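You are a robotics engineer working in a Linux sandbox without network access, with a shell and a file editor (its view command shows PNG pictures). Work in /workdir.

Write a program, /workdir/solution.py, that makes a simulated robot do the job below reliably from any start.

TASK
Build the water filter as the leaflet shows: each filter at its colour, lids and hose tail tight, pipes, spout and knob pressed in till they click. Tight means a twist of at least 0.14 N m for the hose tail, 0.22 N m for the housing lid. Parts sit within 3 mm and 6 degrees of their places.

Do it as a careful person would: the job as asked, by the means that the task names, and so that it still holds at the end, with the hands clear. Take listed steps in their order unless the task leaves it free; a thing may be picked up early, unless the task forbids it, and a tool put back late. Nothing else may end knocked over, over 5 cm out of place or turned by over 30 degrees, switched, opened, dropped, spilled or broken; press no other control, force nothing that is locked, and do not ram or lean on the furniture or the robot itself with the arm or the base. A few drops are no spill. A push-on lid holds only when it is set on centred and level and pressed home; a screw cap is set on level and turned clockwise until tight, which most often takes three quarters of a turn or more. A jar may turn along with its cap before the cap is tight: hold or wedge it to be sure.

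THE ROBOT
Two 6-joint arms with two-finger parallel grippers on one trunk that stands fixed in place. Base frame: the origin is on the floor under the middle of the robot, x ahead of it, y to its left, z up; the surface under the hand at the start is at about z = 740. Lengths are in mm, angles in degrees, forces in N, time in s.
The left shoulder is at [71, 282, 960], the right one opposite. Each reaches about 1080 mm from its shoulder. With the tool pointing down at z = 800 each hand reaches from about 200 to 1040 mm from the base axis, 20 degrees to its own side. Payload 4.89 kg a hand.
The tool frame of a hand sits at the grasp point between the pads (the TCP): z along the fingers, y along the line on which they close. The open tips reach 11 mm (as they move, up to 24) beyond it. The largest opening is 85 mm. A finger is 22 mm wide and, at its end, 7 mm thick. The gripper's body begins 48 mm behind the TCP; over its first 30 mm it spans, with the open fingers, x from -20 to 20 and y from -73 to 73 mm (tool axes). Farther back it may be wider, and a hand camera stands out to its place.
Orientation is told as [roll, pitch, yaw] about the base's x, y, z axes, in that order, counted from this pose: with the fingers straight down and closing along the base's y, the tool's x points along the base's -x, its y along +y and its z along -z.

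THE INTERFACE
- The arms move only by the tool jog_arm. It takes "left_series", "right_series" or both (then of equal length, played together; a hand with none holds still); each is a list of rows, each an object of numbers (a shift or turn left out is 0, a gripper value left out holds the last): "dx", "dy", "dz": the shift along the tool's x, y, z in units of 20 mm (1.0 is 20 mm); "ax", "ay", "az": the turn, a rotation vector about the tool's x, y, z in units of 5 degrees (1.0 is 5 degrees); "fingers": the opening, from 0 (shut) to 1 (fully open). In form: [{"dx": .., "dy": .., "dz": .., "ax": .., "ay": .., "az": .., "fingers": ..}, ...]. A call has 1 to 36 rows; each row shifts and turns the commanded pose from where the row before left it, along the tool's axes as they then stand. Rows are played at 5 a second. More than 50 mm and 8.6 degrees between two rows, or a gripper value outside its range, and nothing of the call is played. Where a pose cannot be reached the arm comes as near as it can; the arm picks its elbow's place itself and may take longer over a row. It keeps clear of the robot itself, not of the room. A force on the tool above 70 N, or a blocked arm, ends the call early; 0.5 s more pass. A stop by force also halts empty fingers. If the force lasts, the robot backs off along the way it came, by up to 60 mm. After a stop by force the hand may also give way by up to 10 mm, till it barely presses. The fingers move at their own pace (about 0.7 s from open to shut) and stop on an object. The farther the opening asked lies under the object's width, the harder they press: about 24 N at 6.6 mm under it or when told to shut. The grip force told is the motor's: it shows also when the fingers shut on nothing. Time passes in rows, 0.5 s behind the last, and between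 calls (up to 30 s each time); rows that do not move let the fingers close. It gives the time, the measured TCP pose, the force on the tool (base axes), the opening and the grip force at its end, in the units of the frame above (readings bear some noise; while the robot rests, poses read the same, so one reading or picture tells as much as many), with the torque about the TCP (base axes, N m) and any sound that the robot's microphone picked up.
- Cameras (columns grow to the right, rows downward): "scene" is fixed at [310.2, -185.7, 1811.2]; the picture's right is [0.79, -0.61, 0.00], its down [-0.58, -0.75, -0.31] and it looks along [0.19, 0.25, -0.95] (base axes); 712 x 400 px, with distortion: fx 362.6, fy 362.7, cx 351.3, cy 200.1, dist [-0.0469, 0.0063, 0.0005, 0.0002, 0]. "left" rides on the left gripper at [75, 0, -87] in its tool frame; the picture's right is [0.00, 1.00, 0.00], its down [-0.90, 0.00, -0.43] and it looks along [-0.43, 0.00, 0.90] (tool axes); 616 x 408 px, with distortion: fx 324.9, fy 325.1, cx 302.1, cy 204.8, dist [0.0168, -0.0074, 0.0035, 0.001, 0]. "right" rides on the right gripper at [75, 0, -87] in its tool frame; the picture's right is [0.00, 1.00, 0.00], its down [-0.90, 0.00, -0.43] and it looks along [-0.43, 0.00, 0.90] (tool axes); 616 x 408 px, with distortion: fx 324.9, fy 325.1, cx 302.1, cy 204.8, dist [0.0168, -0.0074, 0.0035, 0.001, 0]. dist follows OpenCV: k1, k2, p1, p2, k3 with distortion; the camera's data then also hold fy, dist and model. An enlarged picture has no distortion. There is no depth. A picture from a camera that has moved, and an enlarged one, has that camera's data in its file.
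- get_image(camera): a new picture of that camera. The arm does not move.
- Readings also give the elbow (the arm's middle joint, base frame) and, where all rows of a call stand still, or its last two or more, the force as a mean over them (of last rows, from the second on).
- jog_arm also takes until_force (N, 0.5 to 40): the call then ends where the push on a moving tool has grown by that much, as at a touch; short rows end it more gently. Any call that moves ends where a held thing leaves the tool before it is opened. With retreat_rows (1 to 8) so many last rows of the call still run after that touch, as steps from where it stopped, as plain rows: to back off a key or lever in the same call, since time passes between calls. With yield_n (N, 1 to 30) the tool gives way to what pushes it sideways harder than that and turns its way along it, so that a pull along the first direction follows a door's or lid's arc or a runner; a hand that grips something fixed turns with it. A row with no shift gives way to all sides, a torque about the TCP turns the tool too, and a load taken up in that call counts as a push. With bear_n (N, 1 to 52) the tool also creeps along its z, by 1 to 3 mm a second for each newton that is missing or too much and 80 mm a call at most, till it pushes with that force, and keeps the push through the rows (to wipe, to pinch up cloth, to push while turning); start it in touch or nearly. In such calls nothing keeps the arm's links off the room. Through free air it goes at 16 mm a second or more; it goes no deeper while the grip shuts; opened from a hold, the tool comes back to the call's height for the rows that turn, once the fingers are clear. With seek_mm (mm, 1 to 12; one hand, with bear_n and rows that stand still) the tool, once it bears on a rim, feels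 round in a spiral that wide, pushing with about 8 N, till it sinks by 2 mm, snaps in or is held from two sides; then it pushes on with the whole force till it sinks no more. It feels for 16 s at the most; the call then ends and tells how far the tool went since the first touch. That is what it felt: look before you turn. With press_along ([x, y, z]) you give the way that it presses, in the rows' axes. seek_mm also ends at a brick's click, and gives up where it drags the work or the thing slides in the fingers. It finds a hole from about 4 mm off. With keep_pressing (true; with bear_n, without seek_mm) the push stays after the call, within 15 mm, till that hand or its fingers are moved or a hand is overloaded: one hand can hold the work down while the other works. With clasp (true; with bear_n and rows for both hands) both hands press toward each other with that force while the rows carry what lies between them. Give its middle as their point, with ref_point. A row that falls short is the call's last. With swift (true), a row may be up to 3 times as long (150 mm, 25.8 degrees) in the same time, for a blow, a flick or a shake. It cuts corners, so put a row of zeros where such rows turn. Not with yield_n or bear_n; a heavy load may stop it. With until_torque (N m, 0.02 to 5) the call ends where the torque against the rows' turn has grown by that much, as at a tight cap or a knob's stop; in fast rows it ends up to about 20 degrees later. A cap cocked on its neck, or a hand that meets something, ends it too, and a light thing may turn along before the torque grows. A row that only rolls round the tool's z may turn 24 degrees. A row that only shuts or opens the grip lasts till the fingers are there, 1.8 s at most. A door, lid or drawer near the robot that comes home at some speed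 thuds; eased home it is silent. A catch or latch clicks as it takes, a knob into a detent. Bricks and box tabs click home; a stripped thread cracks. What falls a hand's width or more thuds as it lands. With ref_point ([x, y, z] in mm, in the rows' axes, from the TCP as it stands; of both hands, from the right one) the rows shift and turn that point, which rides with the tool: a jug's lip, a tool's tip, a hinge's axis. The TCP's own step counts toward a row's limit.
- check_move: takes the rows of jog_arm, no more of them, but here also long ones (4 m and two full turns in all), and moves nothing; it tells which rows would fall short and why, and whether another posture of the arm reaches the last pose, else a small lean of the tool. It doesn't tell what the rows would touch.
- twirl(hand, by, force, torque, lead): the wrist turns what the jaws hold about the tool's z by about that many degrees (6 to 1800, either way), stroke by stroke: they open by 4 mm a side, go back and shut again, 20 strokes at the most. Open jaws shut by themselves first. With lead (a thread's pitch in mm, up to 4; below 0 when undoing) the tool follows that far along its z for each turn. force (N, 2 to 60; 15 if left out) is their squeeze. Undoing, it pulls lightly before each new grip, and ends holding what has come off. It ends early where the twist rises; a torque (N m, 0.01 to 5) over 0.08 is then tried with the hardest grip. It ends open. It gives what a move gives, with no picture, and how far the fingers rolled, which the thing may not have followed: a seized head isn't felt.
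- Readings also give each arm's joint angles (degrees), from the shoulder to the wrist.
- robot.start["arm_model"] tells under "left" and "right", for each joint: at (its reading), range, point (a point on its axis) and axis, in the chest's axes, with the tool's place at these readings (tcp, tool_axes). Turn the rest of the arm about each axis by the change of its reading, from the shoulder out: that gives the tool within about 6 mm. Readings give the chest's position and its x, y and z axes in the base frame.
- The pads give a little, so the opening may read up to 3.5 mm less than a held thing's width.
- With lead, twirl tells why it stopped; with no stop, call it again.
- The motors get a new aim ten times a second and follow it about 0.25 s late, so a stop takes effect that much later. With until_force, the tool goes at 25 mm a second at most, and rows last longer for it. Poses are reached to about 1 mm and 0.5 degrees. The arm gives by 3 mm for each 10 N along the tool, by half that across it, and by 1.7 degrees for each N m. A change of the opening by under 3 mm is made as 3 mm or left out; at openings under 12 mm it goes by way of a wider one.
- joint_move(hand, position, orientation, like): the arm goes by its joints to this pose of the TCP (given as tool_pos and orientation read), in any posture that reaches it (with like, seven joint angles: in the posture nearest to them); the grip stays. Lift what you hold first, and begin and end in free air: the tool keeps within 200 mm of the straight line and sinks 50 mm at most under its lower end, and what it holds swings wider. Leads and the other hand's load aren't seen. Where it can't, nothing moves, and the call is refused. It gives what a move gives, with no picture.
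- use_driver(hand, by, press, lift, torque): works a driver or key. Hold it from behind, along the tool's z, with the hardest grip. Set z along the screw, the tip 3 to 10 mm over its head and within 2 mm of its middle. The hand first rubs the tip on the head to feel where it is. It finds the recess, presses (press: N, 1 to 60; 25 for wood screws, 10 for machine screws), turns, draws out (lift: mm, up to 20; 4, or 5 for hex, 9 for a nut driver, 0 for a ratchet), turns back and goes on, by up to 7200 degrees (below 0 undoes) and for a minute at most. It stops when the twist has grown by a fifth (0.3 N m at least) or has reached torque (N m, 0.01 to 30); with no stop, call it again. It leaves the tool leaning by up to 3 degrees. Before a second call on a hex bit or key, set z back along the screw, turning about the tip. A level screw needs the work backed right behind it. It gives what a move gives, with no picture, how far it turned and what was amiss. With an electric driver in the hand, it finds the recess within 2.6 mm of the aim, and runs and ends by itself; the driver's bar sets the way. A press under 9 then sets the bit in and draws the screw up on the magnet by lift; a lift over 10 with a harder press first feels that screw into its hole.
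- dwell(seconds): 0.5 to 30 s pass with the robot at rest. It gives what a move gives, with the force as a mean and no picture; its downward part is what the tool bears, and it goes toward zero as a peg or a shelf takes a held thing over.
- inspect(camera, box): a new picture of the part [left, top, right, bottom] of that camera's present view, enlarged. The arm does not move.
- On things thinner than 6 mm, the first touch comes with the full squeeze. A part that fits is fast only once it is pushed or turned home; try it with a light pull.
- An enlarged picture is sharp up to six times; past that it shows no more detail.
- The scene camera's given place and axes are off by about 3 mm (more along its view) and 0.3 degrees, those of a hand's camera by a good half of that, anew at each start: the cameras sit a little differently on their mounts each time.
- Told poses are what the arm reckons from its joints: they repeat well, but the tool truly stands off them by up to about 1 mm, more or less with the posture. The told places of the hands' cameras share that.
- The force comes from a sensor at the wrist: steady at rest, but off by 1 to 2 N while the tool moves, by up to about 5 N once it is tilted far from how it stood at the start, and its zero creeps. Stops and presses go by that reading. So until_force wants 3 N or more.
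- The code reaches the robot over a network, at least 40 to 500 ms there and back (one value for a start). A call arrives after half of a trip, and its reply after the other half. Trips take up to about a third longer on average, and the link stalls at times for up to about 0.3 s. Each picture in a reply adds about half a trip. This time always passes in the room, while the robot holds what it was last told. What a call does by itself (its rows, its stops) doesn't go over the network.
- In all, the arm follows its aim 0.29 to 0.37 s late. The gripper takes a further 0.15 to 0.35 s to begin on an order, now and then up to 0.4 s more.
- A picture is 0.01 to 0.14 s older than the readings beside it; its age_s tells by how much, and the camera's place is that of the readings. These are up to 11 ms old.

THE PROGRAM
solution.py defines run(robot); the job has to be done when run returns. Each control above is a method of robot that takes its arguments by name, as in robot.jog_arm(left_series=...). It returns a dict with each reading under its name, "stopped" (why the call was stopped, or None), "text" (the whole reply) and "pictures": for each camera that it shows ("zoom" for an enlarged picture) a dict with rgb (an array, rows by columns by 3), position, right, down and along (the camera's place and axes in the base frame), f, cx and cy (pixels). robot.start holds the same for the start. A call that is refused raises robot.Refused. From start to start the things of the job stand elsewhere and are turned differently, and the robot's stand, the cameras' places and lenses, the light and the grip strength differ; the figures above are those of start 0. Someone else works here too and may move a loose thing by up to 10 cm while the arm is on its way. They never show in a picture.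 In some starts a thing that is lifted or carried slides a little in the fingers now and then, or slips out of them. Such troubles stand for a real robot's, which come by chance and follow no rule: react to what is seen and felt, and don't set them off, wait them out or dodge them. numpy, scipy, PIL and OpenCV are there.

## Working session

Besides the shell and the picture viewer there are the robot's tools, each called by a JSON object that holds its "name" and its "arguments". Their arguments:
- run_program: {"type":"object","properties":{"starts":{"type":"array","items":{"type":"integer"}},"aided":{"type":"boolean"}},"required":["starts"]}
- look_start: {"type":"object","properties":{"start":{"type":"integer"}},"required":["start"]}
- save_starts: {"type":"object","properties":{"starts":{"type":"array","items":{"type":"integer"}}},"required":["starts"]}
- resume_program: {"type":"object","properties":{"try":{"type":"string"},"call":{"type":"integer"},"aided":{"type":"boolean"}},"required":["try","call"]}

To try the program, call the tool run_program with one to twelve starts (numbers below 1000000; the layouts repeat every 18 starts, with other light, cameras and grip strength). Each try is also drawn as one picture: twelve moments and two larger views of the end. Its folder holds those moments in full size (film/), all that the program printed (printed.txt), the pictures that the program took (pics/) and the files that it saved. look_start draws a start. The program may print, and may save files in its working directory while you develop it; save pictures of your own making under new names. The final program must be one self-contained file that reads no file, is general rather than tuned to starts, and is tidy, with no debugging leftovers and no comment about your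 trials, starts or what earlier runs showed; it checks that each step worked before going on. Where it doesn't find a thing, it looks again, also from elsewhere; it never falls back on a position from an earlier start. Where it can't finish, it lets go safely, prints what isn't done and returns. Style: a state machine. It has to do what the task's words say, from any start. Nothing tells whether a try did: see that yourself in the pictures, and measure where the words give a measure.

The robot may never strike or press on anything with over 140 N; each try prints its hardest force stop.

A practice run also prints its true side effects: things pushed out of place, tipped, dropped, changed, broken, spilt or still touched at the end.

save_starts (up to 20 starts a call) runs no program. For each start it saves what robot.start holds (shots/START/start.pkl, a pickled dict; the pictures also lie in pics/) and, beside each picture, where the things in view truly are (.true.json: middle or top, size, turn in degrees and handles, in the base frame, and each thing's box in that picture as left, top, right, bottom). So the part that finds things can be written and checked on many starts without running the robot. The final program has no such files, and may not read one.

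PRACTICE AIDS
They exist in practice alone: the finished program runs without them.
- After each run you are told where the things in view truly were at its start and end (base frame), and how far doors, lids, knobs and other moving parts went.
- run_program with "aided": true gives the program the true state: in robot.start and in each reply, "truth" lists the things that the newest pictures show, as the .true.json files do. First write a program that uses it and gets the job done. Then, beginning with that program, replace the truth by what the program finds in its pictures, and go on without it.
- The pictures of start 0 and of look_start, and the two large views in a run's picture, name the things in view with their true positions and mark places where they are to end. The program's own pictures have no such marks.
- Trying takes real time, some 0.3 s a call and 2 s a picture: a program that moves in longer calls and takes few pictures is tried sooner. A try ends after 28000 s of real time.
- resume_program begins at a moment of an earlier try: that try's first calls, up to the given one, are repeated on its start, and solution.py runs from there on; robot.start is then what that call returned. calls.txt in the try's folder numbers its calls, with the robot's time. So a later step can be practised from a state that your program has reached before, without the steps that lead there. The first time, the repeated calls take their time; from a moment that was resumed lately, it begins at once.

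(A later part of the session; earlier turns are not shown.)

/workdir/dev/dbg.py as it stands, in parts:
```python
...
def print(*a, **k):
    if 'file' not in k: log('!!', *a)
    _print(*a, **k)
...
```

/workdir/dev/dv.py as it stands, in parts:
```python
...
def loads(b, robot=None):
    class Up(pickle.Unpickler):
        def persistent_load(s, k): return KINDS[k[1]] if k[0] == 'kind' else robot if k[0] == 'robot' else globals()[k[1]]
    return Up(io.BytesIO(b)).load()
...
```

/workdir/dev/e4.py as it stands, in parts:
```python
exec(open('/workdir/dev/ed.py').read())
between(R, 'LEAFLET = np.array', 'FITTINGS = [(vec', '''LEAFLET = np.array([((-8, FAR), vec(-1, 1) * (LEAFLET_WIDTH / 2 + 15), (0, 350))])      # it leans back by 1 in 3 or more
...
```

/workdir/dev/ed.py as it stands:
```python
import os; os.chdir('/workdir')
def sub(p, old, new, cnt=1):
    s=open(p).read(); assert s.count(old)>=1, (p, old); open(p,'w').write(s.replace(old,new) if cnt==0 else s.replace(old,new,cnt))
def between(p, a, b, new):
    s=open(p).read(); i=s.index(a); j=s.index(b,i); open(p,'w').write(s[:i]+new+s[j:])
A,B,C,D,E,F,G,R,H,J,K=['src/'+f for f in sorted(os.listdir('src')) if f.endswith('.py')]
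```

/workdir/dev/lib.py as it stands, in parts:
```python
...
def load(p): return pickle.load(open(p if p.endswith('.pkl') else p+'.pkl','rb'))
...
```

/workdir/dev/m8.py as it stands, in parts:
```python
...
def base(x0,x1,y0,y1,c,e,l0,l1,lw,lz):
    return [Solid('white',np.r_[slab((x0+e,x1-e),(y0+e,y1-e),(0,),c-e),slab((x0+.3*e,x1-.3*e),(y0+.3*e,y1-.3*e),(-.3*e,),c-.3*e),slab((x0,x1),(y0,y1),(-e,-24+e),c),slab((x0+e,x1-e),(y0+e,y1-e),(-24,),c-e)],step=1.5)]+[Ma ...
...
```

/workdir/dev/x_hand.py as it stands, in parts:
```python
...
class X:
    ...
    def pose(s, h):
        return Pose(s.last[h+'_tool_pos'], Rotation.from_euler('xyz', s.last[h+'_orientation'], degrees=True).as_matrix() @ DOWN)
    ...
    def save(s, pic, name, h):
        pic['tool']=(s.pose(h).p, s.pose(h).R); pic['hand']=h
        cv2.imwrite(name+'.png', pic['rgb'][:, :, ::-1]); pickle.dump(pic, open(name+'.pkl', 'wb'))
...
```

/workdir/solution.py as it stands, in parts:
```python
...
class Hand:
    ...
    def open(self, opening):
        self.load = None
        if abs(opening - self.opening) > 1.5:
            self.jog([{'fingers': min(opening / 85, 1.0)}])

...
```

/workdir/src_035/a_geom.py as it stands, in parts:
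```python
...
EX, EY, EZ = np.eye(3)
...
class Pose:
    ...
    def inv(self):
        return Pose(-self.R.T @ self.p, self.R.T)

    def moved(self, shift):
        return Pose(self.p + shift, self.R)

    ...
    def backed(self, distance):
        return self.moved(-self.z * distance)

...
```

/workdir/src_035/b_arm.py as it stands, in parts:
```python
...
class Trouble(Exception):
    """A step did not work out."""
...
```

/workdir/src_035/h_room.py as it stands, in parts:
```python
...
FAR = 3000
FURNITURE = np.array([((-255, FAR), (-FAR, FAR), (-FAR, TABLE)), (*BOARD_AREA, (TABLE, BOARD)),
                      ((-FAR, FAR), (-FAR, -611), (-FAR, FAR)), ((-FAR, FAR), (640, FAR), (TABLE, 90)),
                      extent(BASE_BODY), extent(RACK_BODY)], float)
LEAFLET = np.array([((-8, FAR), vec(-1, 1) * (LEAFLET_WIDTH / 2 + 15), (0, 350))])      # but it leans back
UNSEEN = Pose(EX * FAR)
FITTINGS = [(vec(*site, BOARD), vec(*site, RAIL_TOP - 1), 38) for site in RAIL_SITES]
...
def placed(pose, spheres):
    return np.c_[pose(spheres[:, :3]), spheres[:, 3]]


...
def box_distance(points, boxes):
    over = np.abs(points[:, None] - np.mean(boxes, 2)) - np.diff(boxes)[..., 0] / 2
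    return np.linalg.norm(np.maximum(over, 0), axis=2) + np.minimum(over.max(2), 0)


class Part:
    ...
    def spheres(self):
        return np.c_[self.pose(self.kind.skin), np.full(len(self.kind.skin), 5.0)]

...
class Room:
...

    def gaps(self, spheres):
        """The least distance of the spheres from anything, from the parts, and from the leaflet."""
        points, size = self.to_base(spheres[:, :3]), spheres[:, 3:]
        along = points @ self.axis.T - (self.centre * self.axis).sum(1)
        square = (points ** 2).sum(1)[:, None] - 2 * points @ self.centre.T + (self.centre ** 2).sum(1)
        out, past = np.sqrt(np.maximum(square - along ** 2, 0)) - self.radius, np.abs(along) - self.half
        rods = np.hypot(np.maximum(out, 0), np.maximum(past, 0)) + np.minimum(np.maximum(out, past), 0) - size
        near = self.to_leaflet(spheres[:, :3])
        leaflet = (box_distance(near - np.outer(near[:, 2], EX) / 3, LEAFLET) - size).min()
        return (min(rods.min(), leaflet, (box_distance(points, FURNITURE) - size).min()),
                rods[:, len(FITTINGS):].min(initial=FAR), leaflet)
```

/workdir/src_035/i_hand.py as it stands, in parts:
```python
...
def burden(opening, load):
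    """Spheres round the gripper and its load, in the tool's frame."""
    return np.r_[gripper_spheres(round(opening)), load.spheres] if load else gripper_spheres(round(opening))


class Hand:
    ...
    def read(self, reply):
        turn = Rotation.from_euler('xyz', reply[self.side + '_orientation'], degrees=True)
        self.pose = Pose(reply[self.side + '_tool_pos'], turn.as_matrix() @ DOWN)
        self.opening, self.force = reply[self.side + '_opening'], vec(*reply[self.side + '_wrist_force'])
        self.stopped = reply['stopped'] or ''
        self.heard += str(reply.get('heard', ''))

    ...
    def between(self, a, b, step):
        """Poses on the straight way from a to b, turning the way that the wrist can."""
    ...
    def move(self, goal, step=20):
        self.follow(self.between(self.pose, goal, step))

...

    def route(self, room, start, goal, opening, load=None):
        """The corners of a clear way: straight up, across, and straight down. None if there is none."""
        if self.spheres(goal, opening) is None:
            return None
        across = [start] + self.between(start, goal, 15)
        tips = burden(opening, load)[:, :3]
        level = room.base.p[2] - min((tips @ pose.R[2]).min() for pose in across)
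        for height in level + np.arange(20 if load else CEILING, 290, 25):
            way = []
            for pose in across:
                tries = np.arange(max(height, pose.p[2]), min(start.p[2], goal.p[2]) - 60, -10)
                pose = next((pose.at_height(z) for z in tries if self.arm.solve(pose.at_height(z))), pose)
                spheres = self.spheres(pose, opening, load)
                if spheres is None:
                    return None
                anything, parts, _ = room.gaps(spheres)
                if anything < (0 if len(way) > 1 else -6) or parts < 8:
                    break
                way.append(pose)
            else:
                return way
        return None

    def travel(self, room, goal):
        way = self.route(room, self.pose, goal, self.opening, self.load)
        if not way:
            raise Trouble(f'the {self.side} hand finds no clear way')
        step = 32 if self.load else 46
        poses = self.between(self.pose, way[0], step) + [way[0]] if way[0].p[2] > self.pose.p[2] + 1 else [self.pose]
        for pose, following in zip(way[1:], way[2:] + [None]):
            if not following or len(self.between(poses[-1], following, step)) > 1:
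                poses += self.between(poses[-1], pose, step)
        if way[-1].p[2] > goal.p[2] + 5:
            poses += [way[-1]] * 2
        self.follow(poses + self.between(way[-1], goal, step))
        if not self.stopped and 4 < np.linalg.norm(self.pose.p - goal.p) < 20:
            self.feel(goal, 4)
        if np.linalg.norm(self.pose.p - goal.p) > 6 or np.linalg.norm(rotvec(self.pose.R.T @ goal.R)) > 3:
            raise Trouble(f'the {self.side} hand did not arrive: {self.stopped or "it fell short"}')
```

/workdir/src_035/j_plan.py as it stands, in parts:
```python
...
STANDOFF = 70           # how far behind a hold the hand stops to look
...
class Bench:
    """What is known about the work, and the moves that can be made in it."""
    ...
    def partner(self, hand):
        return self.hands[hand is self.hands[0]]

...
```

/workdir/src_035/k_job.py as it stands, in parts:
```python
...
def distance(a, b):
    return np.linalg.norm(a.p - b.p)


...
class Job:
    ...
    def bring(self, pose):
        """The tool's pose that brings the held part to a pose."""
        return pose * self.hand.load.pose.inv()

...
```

{"name": "resume_program", "arguments": {"try": "035_start414", "call": 400, "aided": true}}

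```text
start 414: the program ran to its end; ended at 1039 s after 3 calls; force stops 0; side effects: none; picture: runs/036_start414/film.png
truly, at the start (base frame, mm): drip cup middle [464.0, -80.0, 763.0], turned 149.0 degrees; filter housing middle [662.0, 352.0, 802.0], turned -139.0 degrees; sediment filter middle [598.0, 255.0, 798.0], turned 144.0 degrees; housing seal middle [481.0, 185.0, 761.0], turned -90.0 degrees; filter housing middle [409.0, 281.0, 802.0], turned -50.0 degrees; carbon filter middle [528.0, 268.0, 798.0], turned -90.0 degrees; housing seal middle [466.0, -168.0, 761.0], turned -90.0 degrees; filter housing middle [451.0, 375.0, 802.0], turned -142.0 degrees; mineral filter middle [717.0, 272.0, 798.0], turned 130.0 degrees; housing seal middle [466.0, -252.0, 761.0], turned -90.0 degrees; hose tail middle [524.0, 77.0, 763.0], turned -111.0 degrees; flow knob middle [519.0, 9.0, 760.0], turned -19.0 degrees; housing lid middle [561.0, -230.0, 768.0], turned -90.0 degrees; link pipe middle [661.0, -221.0, 835.0], turned -90.0 degrees; housing lid middle [561.0, -330.0, 768.0], turned -90.0 degrees; link pipe middle [661.0, -267.0, 835.0], turned -90.0 degrees
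truly, at the end (base frame, mm): drip cup middle [607.0, -130.0, 773.0], turned 134.0 degrees; filter housing middle [631.0, -65.0, 812.0], turned 180.0 degrees; sediment filter middle [633.0, 104.0, 826.0], turned 136.0 degrees; housing seal middle [631.0, 105.0, 852.0], turned -104.0 degrees; filter housing middle [631.0, 20.0, 812.0], turned -89.0 degrees; carbon filter middle [630.0, 20.0, 826.0], turned -119.0 degrees; housing seal middle [631.0, 20.0, 852.0], turned -116.0 degrees; filter housing middle [631.0, 105.0, 812.0], turned -179.0 degrees; mineral filter middle [630.0, -65.0, 826.0], turned 98.0 degrees; housing seal middle [630.0, -65.0, 852.0], turned -117.0 degrees; hose tail middle [673.0, 162.0, 792.0], turned 45.0 degrees; flow knob middle [599.0, 162.0, 785.0], turned -20.0 degrees; housing lid middle [631.0, 105.0, 871.0], turned -70.0 degrees; link pipe middle [655.0, 105.0, 842.0], turned -90.0 degrees; housing lid middle [631.0, 20.0, 871.0], turned -77.0 degrees; link pipe middle [654.0, 19.0, 842.0], turned -90.0 degrees
```

{"name": "resume_program", "arguments": {"try": "035_start419", "call": 584, "aided": true}}

```text
start 419: the program ran to its end; ended at 1249 s after 3 calls; force stops 0; side effects: none; picture: runs/037_start419/film.png
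truly, at the start (base frame, mm): drip cup middle [446.0, -85.0, 763.0], turned -90.0 degrees; filter housing middle [667.0, 401.0, 802.0], turned -119.0 degrees; sediment filter middle [539.0, 272.0, 798.0], turned -90.0 degrees; housing seal middle [431.0, 185.0, 761.0], turned -90.0 degrees; filter housing middle [360.0, 172.0, 802.0], turned 1.0 degrees; carbon filter middle [447.0, 272.0, 798.0], turned -90.0 degrees; housing seal middle [416.0, -168.0, 761.0], turned -90.0 degrees; filter housing middle [389.0, 362.0, 802.0], turned 142.0 degrees; mineral filter middle [689.0, 141.0, 798.0], turned 170.0 degrees; housing seal middle [416.0, -252.0, 761.0], turned -90.0 degrees; hose tail middle [456.0, 31.0, 763.0], turned 75.0 degrees; flow knob middle [406.0, -11.0, 760.0], turned 86.0 degrees; housing lid middle [499.0, -243.0, 768.0], turned -68.0 degrees; link pipe middle [611.0, -221.0, 835.0], turned -90.0 degrees; housing lid middle [511.0, -330.0, 768.0], turned -90.0 degrees; link pipe middle [611.0, -267.0, 835.0], turned -90.0 degrees
truly, at the end (base frame, mm): drip cup middle [558.0, -130.0, 773.0], turned -105.0 degrees; filter housing middle [581.0, 20.0, 812.0], turned -179.0 degrees; sediment filter middle [581.0, 105.0, 826.0], turned -101.0 degrees; housing seal middle [580.0, 105.0, 852.0], turned -106.0 degrees; filter housing middle [581.0, 105.0, 812.0], turned 1.0 degrees; carbon filter middle [580.0, 20.0, 826.0], turned -119.0 degrees; housing seal middle [581.0, 20.0, 852.0], turned -116.0 degrees; filter housing middle [581.0, -65.0, 812.0], turned 91.0 degrees; mineral filter middle [582.0, -64.0, 826.0], turned -175.0 degrees; housing seal middle [581.0, -65.0, 852.0], turned -119.0 degrees; hose tail middle [623.0, 162.0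, 792.0], turned -161.0 degrees; flow knob middle [549.0, 162.0, 785.0], turned 101.0 degrees; housing lid middle [581.0, -65.0, 871.0], turned -86.0 degrees; link pipe middle [604.0, 105.0, 842.0], turned -90.0 degrees; housing lid middle [581.0, 20.0, 871.0], turned -65.0 degrees; link pipe middle [605.0, -65.0, 842.0], turned -90.0 degrees
```

{"name": "resume_program", "arguments": {"try": "035_start421", "call": 520, "aided": true}}

```text
start 421: the program ran to its end; ended at 1383 s after 3 calls; force stops 0; side effects: none; picture: runs/038_start421/film.png
truly, at the start (base frame, mm): drip cup middle [497.0, -69.0, 763.0], turned -93.0 degrees; filter housing middle [740.0, 346.0, 802.0], turned 154.0 degrees; sediment filter middle [596.0, 254.0, 798.0], turned -146.0 degrees; housing seal middle [481.0, 185.0, 761.0], turned -90.0 degrees; filter housing middle [640.0, 370.0, 802.0], turned -176.0 degrees; carbon filter middle [497.0, 272.0, 798.0], turned -90.0 degrees; housing seal middle [466.0, -168.0, 761.0], turned -90.0 degrees; filter housing middle [548.0, 366.0, 802.0], turned -96.0 degrees; mineral filter middle [677.0, 242.0, 798.0], turned -112.0 degrees; housing seal middle [466.0, -252.0, 761.0], turned -90.0 degrees; hose tail middle [473.0, 78.0, 763.0], turned 16.0 degrees; flow knob middle [529.0, -11.0, 760.0], turned 8.0 degrees; housing lid middle [550.0, -236.0, 768.0], turned -170.0 degrees; link pipe middle [661.0, -221.0, 835.0], turned -90.0 degrees; housing lid middle [561.0, -330.0, 768.0], turned -90.0 degrees; link pipe middle [661.0, -267.0, 835.0], turned -90.0 degrees
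truly, at the end (base frame, mm): drip cup middle [607.0, -130.0, 773.0], turned -109.0 degrees; filter housing middle [631.0, 20.0, 812.0], turned 91.0 degrees; sediment filter middle [630.0, 104.0, 826.0], turned -156.0 degrees; housing seal middle [631.0, 105.0, 852.0], turned -103.0 degrees; filter housing middle [631.0, 105.0, 812.0], turned -179.0 degrees; carbon filter middle [630.0, 21.0, 826.0], turned -105.0 degrees; housing seal middle [630.0, 20.0, 852.0], turned -117.0 degrees; filter housing middle [631.0, -65.0, 812.0], turned 1.0 degrees; mineral filter middle [631.0, -66.0, 826.0], turned -141.0 degrees; housing seal middle [631.0, -64.0, 852.0], turned -114.0 degrees; hose tail middle [673.0, 162.0, 792.0], turned -150.0 degrees; flow knob middle [599.0, 162.0, 785.0], turned 11.0 degrees; housing lid middle [631.0, 105.0, 871.0], turned -151.0 degrees; link pipe middle [654.0, 20.0, 842.0], turned -90.0 degrees; housing lid middle [631.0, 20.0, 871.0], turned -63.0 degrees; link pipe middle [655.0, 105.0, 842.0], turned -90.0 degrees
```

```bash
cd /workdir && cp solution_035.py solution.py; ls -d runs/03[6-9]*; python3 - <<'EOF'
from PIL import Image
import glob
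ims=[Image.open(sorted(glob.glob(d+'/pics/*_right.png'))[-1]).convert('RGB').rotate(180) for d in sorted(glob.glob('/workdir/runs/03[6-8]*'))]
W=Image.new('RGB',(616*2,408*2))
for k,c in enumerate(ims): W.paste(c,(k%2*616,k//2*408))
W.save('/workdir/dev/v.png')
EOF
```

```text
runs/036_start414
runs/037_start419
runs/038_start421
```

View /workdir/dev/v.png

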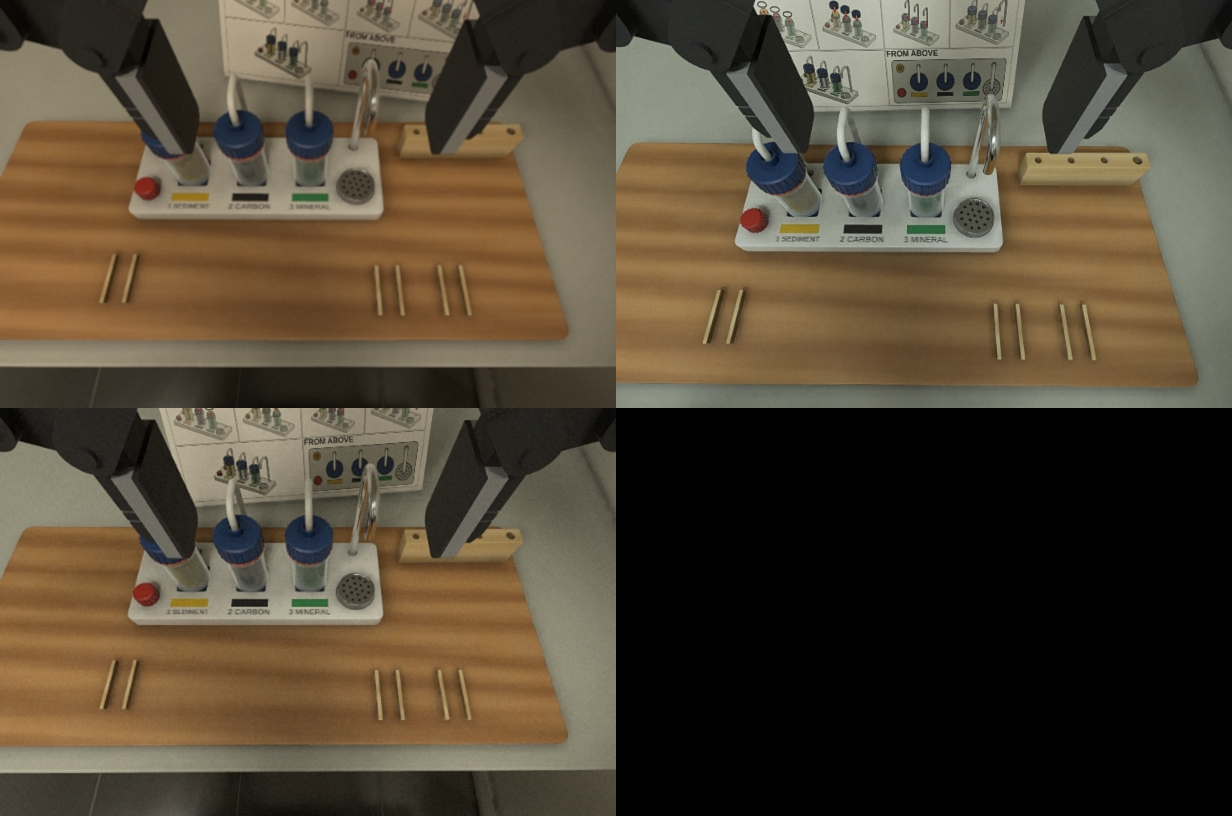

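```bash
cd /workdir && for s in 419 420; do python3 - <<EOF
import glob,json,re,numpy as np
d='/workdir/runs/035_start$s'
calls=[l.split() for l in open(d+'/calls.txt')]
pics=sorted(glob.glob(d+'/pics/*.json'))
out=[]
for f in pics:
    n=int(f.split('/')[-1][:3])
    if n>330:
        j=json.load(open(f)); j=j.get('camera',j) if isinstance(j.get('camera'),dict) else j
        out.append(f"{f.split('/')[-1][:5]}{np.round(j['position']).astype(int).tolist()}".replace(' ',''))
print(' '.join(out)); print([c[0] for c in calls if 'twirl' in c[-1]])
EOF
done
```

```text
331_l[313,192,1176] 333_l[497,444,1176] 335_l[313,473,1176] 339_r[313,-89,1177] 341_r[307,-92,1179] 343_r[446,-223,1178] 345_r[226,-223,1176] 348_r[440,-258,1177] 350_r[313,-328,1178] 352_r[307,-352,1178] 355_r[326,-324,935] 360_r[327,-324,894] 362_r[516,68,1014] 365_r[517,67,998] 374_r[513,89,1044] 376_r[439,-352,935] 386_r[346,-146,1178] 388_r[352,-236,1178] 390_r[470,-316,1178] 392_r[492,-366,1178] 394_r[272,-365,1177] 396_r[345,-386,1178] 399_l[511,46,1176] 401_l[346,136,1175] 403_l[531,385,1177] 405_l[346,417,1176] 409_l[470,-250,931] 414_l[469,-249,892] 416_l[517,57,1010] 418_l[516,57,996] 427_l[539,75,1042] 431_r[436,-304,833] 437_r[478,-278,814] 439_r[334,-45,814] 445_r[378,-19,933] 450_r[380,-14,893] 452_r[516,-104,1011] 454_r[515,-105,995] 463_r[500,-84,1038] 473_r[461,-61,1176] 475_r[358,-81,1178] 477_r[603,-191,1178] 480_r[381,-194,1176] 482_r[482,-250,1177] 484_r[358,-322,1178] 486_r[462,-321,1177] 490_l[523,110,1176] 492_l[358,200,1175] 494_l[543,450,1176] 496_l[358,481,1176] 505_r[342,39,914] 510_r[392,-40,932] 511_l[416,277,1064] 517_l[415,225,1014] 518_r[368,-82,982] 521_l[514,64,1054] 535_l[514,-21,1055] 537_l[514,-22,1056] 548_l[471,69,1176] 550_l[307,158,1177] 552_l[492,408,1177] 554_l[307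,438,1176] 558_r[307,-124,1178] 560_r[431,-294,1177] 562_r[308,-364,1178] 564_r[510,-20,1179] 566_r[291,-22,1177] 568_r[373,-124,1177] 570_r[371,-150,1178] 572_r[499,-293,1178] 574_r[374,-365,1178] 577_l[540,68,1176] 579_l[370,110,1175] 581_l[374,157,1176] 584_l[558,408,1176] 586_l[372,438,1176] 594_l[492,48,948] 598_l[394,157,932] 599_r[412,-144,1081] 605_r[408,-97,1027] 606_l[370,199,981] 609_r[514,-106,1057] 611_r[514,-107,1057] 613_r[514,-108,1057] 628_r[495,-132,1048]
['101', '102', '330', '331', '380', '381', '414', '415']
335_l[665,55,1025] 344_l[698,89,1027] 352_l[685,78,1028] 355_l[490,-278,938] 361_l[490,-278,899] 364_l[657,-47,995] 369_l[659,-44,1055] 377_l[657,-78,1027] 380_l[621,-185,934] 385_l[622,-185,893] 392_l[660,45,1175] 394_l[495,135,1175] 396_l[680,385,1176] 398_l[494,414,1176] 402_r[526,-86,1176] 404_r[498,-145,1176] 406_r[666,-216,1176] 408_r[446,-217,1177] 410_r[626,-315,1177] 412_r[527,-345,1176] 414_r[500,-385,1176] 418_r[511,-350,934] 423_r[511,-351,894] 425_r[670,68,1013] 427_r[669,69,998] 436_r[663,95,1043] 438_r[588,-348,933] 443_r[588,-349,894] 446_r[667,-18,1013] 448_r[668,-17,998] 457_r[665,6,1042] 459_r[582,-256,848] 464_r[633,-254,827] 467_r[594,36,919] 473_r[530,-17,935] 478_r[532,-20,893] 480_r[668,-102,1008] 482_r[671,-101,994] 494_r[655,-64,1040] 504_r[613,-60,1177] 506_r[509,-80,1178] 508_r[754,-188,1177] 510_r[535,-190,1178] 513_r[635,-250,1178] 515_r[614,-318,1177] 517_r[509,-321,1178] 520_l[671,110,1175] 522_l[506,199,1176] 524_l[692,450,1174] 526_l[506,480,1177] 535_r[587,-116,913] 539_r[545,-38,926] 540_l[566,276,1064] 547_l[564,224,1016] 548_r[520,-83,974] 551_l[663,61,1055] 558_l[665,61,1054] 566_l[664,61,1053] 582_r[666,-22,1056] 584_r[666,-22,1056] 594_r[459,-123,1176] 596_r[584,-293,1177] 598_r[458,-361,1176] 603_l[622,69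,1176] 605_l[456,157,1174] 607_l[642,409,1177] 609_l[457,437,1175] 617_l[611,8,914] 621_l[607,192,1036] 622_r[391,87,1081] 628_r[434,113,1032] 629_l[632,236,1084] 633_r[666,-106,1057] 635_r[664,-107,1056] 652_r[646,-132,1048]
['148', '149', '388', '389', '407', '408', '442', '443']
```

```bash
cd /workdir && python3 - <<'EOF'
from PIL import Image, ImageDraw
import glob
L=[(419,n) for n in ('409_l','452_r','463_r','477_r','482_r','490_l')]+[(420,n) for n in ('459_r','494_r','508_r')]
W=Image.new('RGB',(616*3,408*3))
for k,(s,n) in enumerate(L):
    im=Image.open(glob.glob(f'/workdir/runs/035_start{s}/pics/{n}*.png')[0]).convert('RGB').rotate(180); ImageDraw.Draw(im).text((5,5),f'{s} {n}',fill=(255,255,0))
    W.paste(im,(k%3*616,k//3*408))
W.save('/workdir/dev/v.png')
EOF
```

```text
(no output)
```

View /workdir/dev/v.png

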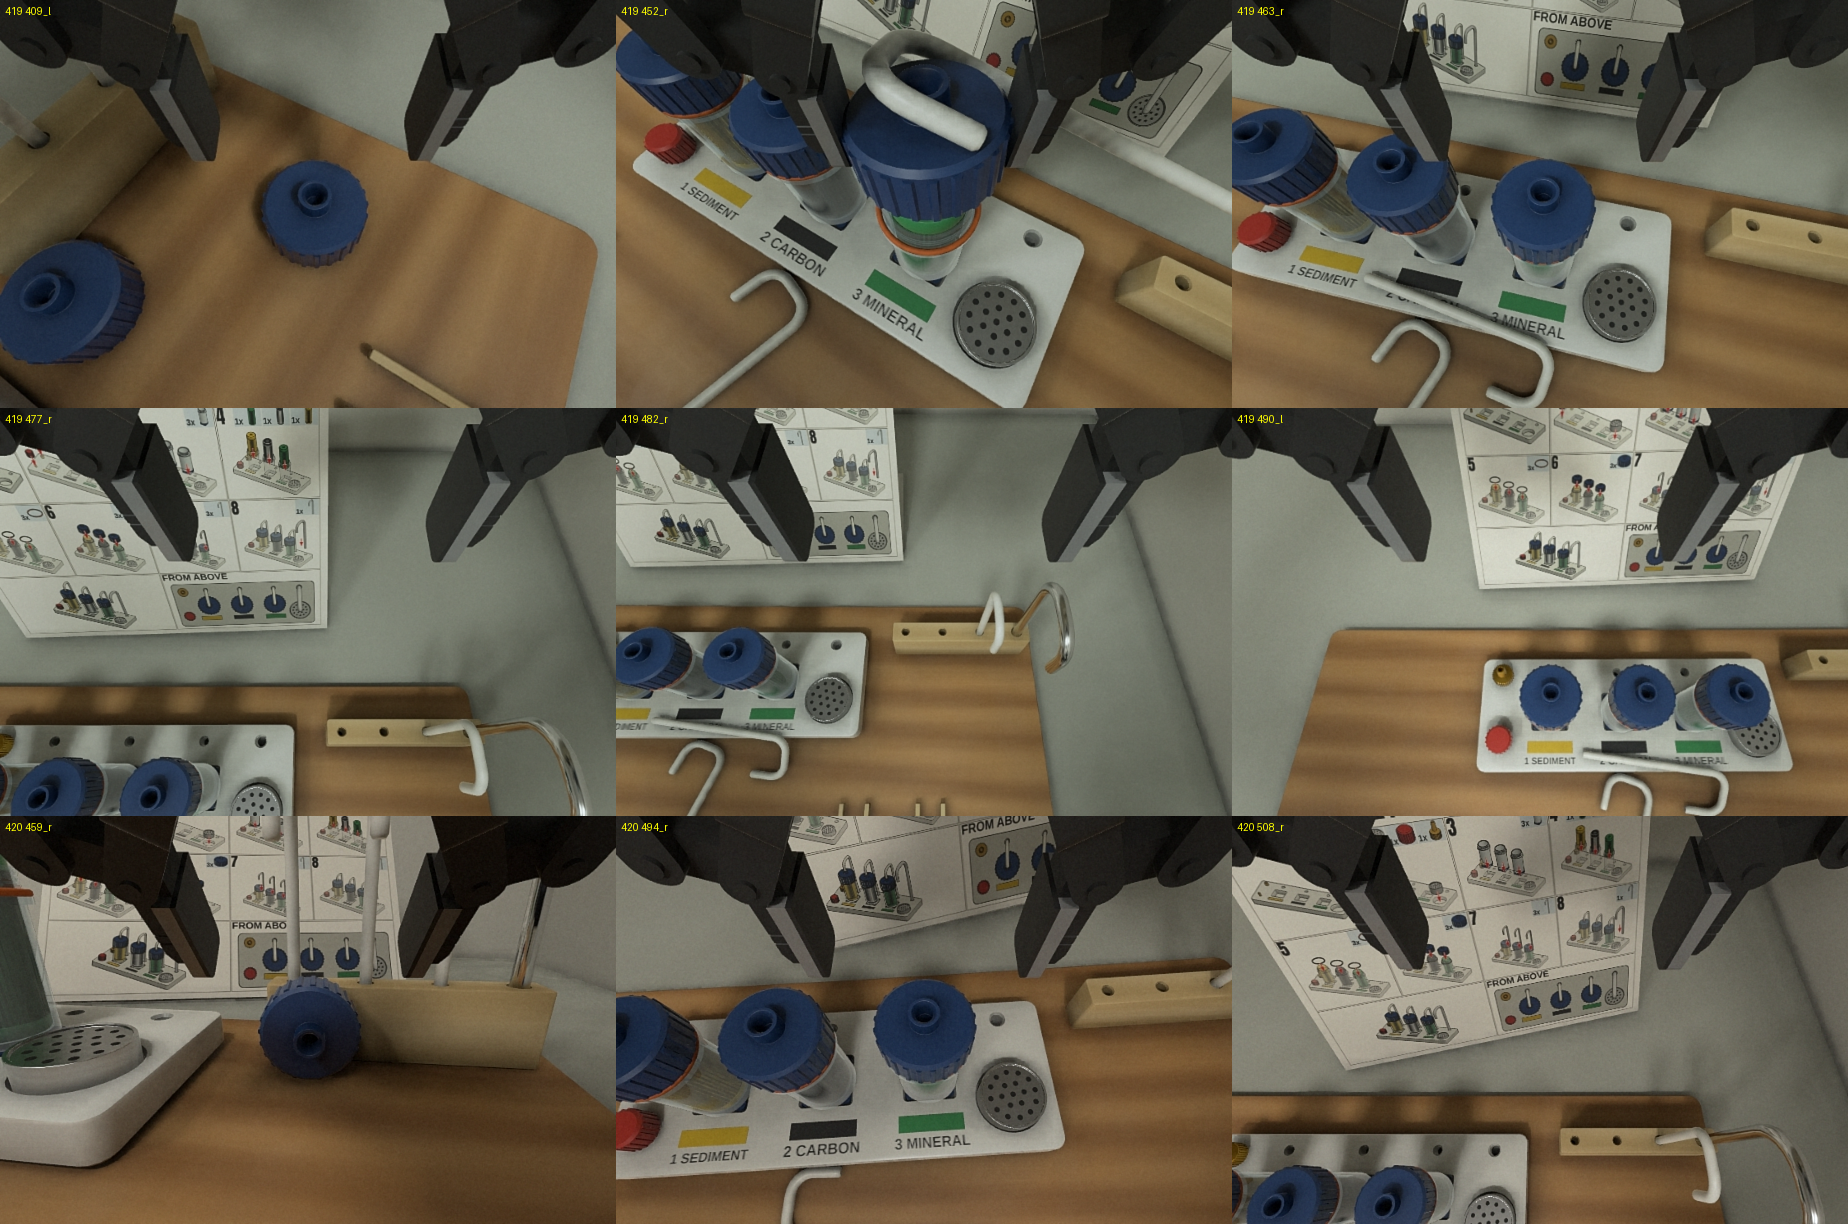

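```bash
cd /workdir && python3 - <<'EOF'
from PIL import Image, ImageDraw
import glob
L=[(419,n) for n in ('431_r','437_r','439_r')]+[(420,n) for n in ('464_r','467_r','473_r')]
W=Image.new('RGB',(616*3,408*2))
for k,(s,n) in enumerate(L):
    im=Image.open(glob.glob(f'/workdir/runs/035_start{s}/pics/{n}*.png')[0]).convert('RGB').rotate(180); ImageDraw.Draw(im).text((5,5),f'{s} {n}',fill=(255,255,0))
    W.paste(im,(k%3*616,k//3*408))
W.resize((1386,612)).save('/workdir/dev/v.png')
EOF
```

```text
(no output)
```

View /workdir/dev/v.png

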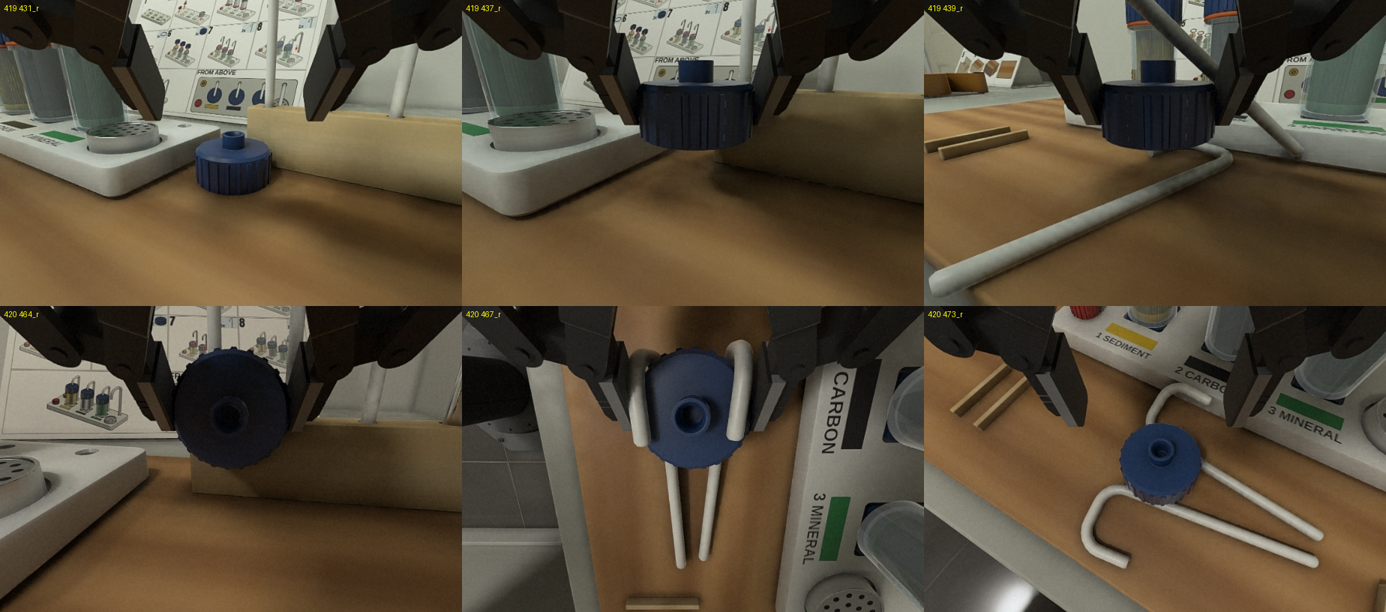

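```bash
cd /workdir && cat > dev/e5.py <<'EOF'
exec(open('/workdir/dev/ed.py').read())
s=open(R).read(); i=s.index('    def gaps(self, spheres):')
open(R,'w').write(s[:i]+'''    def rod_gaps(self, spheres):
        """The least distance of the spheres from each rod."""
        points = self.to_base(spheres[:, :3])
        along = points @ self.axis.T - (self.centre * self.axis).sum(1)
        square = (points ** 2).sum(1)[:, None] - 2 * points @ self.centre.T + (self.centre ** 2).sum(1)
        out, past = np.sqrt(np.maximum(square - along ** 2, 0)) - self.radius, np.abs(along) - self.half
        outside = np.hypot(np.maximum(out, 0), np.maximum(past, 0))
        return (outside + np.minimum(np.maximum(out, past), 0) - spheres[:, 3:]).min(0)

    def gaps(self, spheres):
        """The least distance of the spheres from anything, from the parts, and from the leaflet."""
        points, size, rods = spheres[:, :3], spheres[:, 3:], self.rod_gaps(spheres)
        near = self.to_leaflet(points)
        leaflet = (box_distance(near - np.outer(near[:, 2], EX) / 3, LEAFLET) - size).min()
        return (min(rods.min(), leaflet, (box_distance(self.to_base(points), FURNITURE) - size).min()),
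                rods[len(FITTINGS):].min(initial=FAR), leaflet)

    def blocks(self, spheres, shift):
        """Whether the spheres, when they are shifted, run into a part that they are clear of now."""
        clear = self.rod_gaps(spheres) > 12
        steps = np.linspace(0, (*shift, 0), int(np.linalg.norm(shift) / 7) + 2)
        return any((self.rod_gaps(spheres + step)[clear] < 3).any() for step in steps)
''')
sub(H, '''    def route(self, room, start, goal, opening, load=None):
        """The corners of a clear way: straight up, across, and straight down. None if there is none."""
''', '''    def crossing(self, room, start, goal, opening, load):
        """Poses on the lowest clear way from above the start to above the goal. None if there is none."""
''')
sub(H, '''    def travel(self, room, goal):
        way = self.route(room, self.pose, goal, self.opening, self.load)
        if not way:
            raise Trouble(f'the {self.side} hand finds no clear way')
        step = 32 if self.load else 46
''', '''    def route(self, room, start, goal, opening, load=None):
        """A clear way: back from under what hangs over the start, straight up, across, and straight down.

        Gives how far it goes back, and the way across. None if there is no such way."""
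        for back in (0, 40, 80):
            way = self.crossing(room, start.backed(back), goal, opening, load)
            if not way:
                break
            legs = (start, start.backed(back)), (start.backed(back), way[0]), (goal, way[-1])
            if not any(room.blocks(placed(a, burden(opening, load)), b.p - a.p) for a, b in legs):
                return back, way
        return None

    def travel(self, room, goal):
        route = self.route(room, self.pose, goal, self.opening, self.load)
        if not route:
            raise Trouble(f'the {self.side} hand finds no clear way')
        (back, way), step = route, 32 if self.load else 46
        if back:
            self.move(self.pose.backed(back), 12)
''')
EOF
python3 dev/e5.py; cat > dev/x5.py <<'EOF'
exec(open('/workdir/dev/dv.py').read())
import collections,time
Bench.leaflet=UNSEEN
part=int(sys.argv[1]); cnt=collections.Counter(); T=0
for n,d in enumerate(sorted(glob.glob('/workdir/runs/02[0-8]*')+glob.glob('/workdir/runs/03[0-4]*'))):
    if n%2!=part: continue
    for f in sorted(glob.glob(d+'/s*_carry.pkl')+glob.glob(d+'/s*_approach.pkl')+glob.glob(d+'/s*_survey.pkl')+glob.glob(d+'/s*_finish.pkl')):
        try: _,now,b=pickle.load(open(f,'rb')); job=loads(b)
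        except Exception as e: cnt['unreadable']+=1; continue
        m=job.move; bench=job.bench
        try:
            if now=='carry': h=job.hand; jobs=[(h,h.pose,job.bring(m.arrival),h.opening,h.load)]
            elif now=='approach':
                h=m.hand; jobs=[(h,h.pose,(m.part.pose*m.grasp).backed(STANDOFF),m.opening,None)]
                o=bench.partner(h)
                if distance(o.pose,o.home)>10: jobs.append((o,o.pose,o.home,o.opening,None))
            else: h=job.hand; jobs=[(h,h.pose,h.home,85 if now=='survey' else h.opening,None)]
            for h,a,b_,op,load in jobs:
                room=bench.room(h); t=time.time(); old=h.crossing(room,a,b_,op,load); new=h.route(room,a,b_,op,load); T+=time.time()-t
                key=now,bool(old),None if not new else new[0]; cnt[key]+=1
                if old and (not new or new[0]): 
                    legs=[room.blocks(placed(p,burden(op,load)),q.p-p.p) for p,q in ((a,old[0]),(b_,old[-1]))]
                    print(f[14:],m and m.part.kind.name,m and m.lean,'back',new and new[0],legs,bench.base.inv()(a.p).round(),round(180-a.tilt),bench.base.inv()(b_.p).round(),round(180-b_.tilt),'top',round(old[0].p[2]-bench.base.p[2]))
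        except AttributeError as e: cnt['old format']+=1
print(cnt,T)
EOF
(OMP_NUM_THREADS=1 python3 dev/x5.py 0 > dev/o0.txt & OMP_NUM_THREADS=1 python3 dev/x5.py 1 > dev/o1.txt; wait); cat dev/o0.txt dev/o1.txt | cut -c1-220 | head -80
```

```text
026_start334/s507_carry.pkl link pipe 75 back None [True, False] [-65.  -3.  78.] 15 [-132.  159.  151.] 46 top 197
027_start346/s463_carry.pkl link pipe -75 back None [True, False] [-111.   -2.   63.] 16 [-193.   60.   52.] 15 top 156
Counter({('approach', True, 0): 526, ('carry', True, 0): 452, ('survey', True, 0): 129, ('finish', True, 0): 21, 'old format': 5, ('carry', True, None): 2}) 103.039724111557
023_start279/s444_carry.pkl link pipe 75 back None [True, False] [ -63. -102.   78.] 15 [-133.  160.  150.] 46 top 221
Counter({('approach', True, 0): 526, ('carry', True, 0): 456, ('survey', True, 0): 152, ('finish', True, 0): 21, 'old format': 5, ('carry', True, None): 1, ('approach', False, None): 1}) 112.81304407119751
```

```bash
cd /workdir && cat > dev/e6.py <<'EOF'
exec(open('/workdir/dev/ed.py').read())
s=open(R).read(); i=s.index('    def rod_gaps(self, spheres):')
open(R,'w').write(s[:i]+'''    def distances(self, spheres):
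        """The least distance of the spheres from the leaflet, from each piece of furniture and from each rod."""
        points, near = self.to_base(spheres[:, :3]), self.to_leaflet(spheres[:, :3])
        along = points @ self.axis.T - (self.centre * self.axis).sum(1)
        square = (points ** 2).sum(1)[:, None] - 2 * points @ self.centre.T + (self.centre ** 2).sum(1)
        out, past = np.sqrt(np.maximum(square - along ** 2, 0)) - self.radius, np.abs(along) - self.half
        rods = np.hypot(np.maximum(out, 0), np.maximum(past, 0)) + np.minimum(np.maximum(out, past), 0)
        leaflet = box_distance(near - np.outer(near[:, 2], EX) / 3, LEAFLET)
        return (np.hstack([leaflet, box_distance(points, FURNITURE), rods]) - spheres[:, 3:]).min(0)

    def gaps(self, spheres):
        """The least distance of the spheres from anything, from the parts, and from the leaflet."""
        each = self.distances(spheres)
        return each.min(), each[1 + len(FURNITURE) + len(FITTINGS):].min(initial=FAR), each[0]

    def blocks(self, spheres, shift):
        """Whether the spheres, when they are shifted, run into something that they are clear of now."""
        clear = self.distances(spheres) > 12
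        steps = np.linspace(0, (*shift, 0), int(np.linalg.norm(shift) / 7) + 1)[1:]
        return any((self.distances(spheres + step)[clear] < 3).any() for step in steps)
''')
between(H, '    def route(self, room', '        poses = self.between(self.pose, way[0], step)', '''    def route(self, room, start, goal, opening, load=None):
        """A clear way: out from under what hangs over the start, straight up, across, and straight down.

        Gives the pose at which it begins to rise, and the way across. None if there is no such way."""
        for foot in (start, start.backed(40), start.backed(80), start.moved(-30 * EX)):
            way = self.crossing(room, foot, goal, opening, load)
            if not way:
                break
            legs = (start, foot), (foot, way[0]), (goal, way[-1])
            if not any(room.blocks(placed(a, burden(opening, load)), b.p - a.p) for a, b in legs):
                return foot, way
        return None

    def travel(self, room, goal):
        route = self.route(room, self.pose, goal, self.opening, self.load)
        if not route:
            raise Trouble(f'the {self.side} hand finds no clear way')
        (foot, way), step = route, 32 if self.load else 46
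        if foot is not self.pose:
            self.move(foot, 12)
''')
EOF
python3 dev/e6.py; sed -i "s/None if not new else new\[0\]/None if not new else round(distance(new[0],a))/; s/if old and (not new or new\[0\]):/if old and (not new or new[0] is not a):/; s/'back',new and new\[0\]/'back',new and (new[0].p-a.p).round()/" dev/x5.py
(OMP_NUM_THREADS=1 python3 dev/x5.py 0 > dev/o0.txt & OMP_NUM_THREADS=1 python3 dev/x5.py 1 > dev/o1.txt; wait); cat dev/o0.txt dev/o1.txt | cut -c1-220 | head -40; sed -n '/def crossing/,$p' src/i_hand.py
```

```text
026_start334/s507_carry.pkl link pipe 75 back None [True, False] [-65.  -3.  78.] 15 [-132.  159.  151.] 46 top 197
027_start346/s463_carry.pkl link pipe -75 back None [True, False] [-111.   -2.   63.] 16 [-193.   60.   52.] 15 top 156
Counter({('approach', True, 0): 526, ('carry', True, 0): 452, ('survey', True, 0): 129, ('finish', True, 0): 21, 'old format': 5, ('carry', True, None): 2}) 97.24063086509705
023_start279/s444_carry.pkl link pipe 75 back None [True, False] [ -63. -102.   78.] 15 [-133.  160.  150.] 46 top 221
Counter({('approach', True, 0): 526, ('carry', True, 0): 456, ('survey', True, 0): 152, ('finish', True, 0): 21, 'old format': 5, ('carry', True, None): 1, ('approach', False, None): 1}) 100.96912336349487
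    def crossing(self, room, start, goal, opening, load):
        """Poses on the lowest clear way from above the start to above the goal. None if there is none."""
        if self.spheres(goal, opening) is None:
            return None
        across = [start] + self.between(start, goal, 15)
        tips = burden(opening, load)[:, :3]
        level = room.base.p[2] - min((tips @ pose.R[2]).min() for pose in across)
        for height in level + np.arange(20 if load else CEILING, 290, 25):
            way = []
            for pose in across:
                tries = np.arange(max(height, pose.p[2]), min(start.p[2], goal.p[2]) - 60, -10)
                pose = next((pose.at_height(z) for z in tries if self.arm.solve(pose.at_height(z))), pose)
                spheres = self.spheres(pose, opening, load)
                if spheres is None:
                    return None
                anything, parts, _ = room.gaps(spheres)
                if anything < (0 if len(way) > 1 else -6) or parts < 8:
                    break
                way.append(pose)
            else:
                return way
        return None

    def route(self, room, start, goal, opening, load=None):
        """A clear way: out from under what hangs over the start, straight up, across, and straight down.

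        Gives the pose at which it begins to rise, and the way across. None if there is no such way."""
        for foot in (start, start.backed(40), start.backed(80), start.moved(-30 * EX)):
            way = self.crossing(room, foot, goal, opening, load)
            if not way:
                break
            legs = (start, foot), (foot, way[0]), (goal, way[-1])
            if not any(room.blocks(placed(a, burden(opening, load)), b.p - a.p) for a, b in legs):
                return foot, way
        return None

    def travel(self, room, goal):
        route = self.route(room, self.pose, goal, self.opening, self.load)
        if not route:
            raise Trouble(f'the {self.side} hand finds no clear way')
        (foot, way), step = route, 32 if self.load else 46
        if foot is not self.pose:
            self.move(foot, 12)
        poses = self.between(self.pose, way[0], step) + [way[0]] if way[0].p[2] > self.pose.p[2] + 1 else [self.pose]
        for pose, following in zip(way[1:], way[2:] + [None]):
            if not following or len(self.between(poses[-1], following, step)) > 1:
                poses += self.between(poses[-1], pose, step)
        if way[-1].p[2] > goal.p[2] + 5:
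            poses += [way[-1]] * 2
        self.follow(poses + self.between(way[-1], goal, step))
        if not self.stopped and 4 < np.linalg.norm(self.pose.p - goal.p) < 20:
            self.feel(goal, 4)
        if np.linalg.norm(self.pose.p - goal.p) > 6 or np.linalg.norm(rotvec(self.pose.R.T @ goal.R)) > 3:
            raise Trouble(f'the {self.side} hand did not arrive: {self.stopped or "it fell short"}')
```

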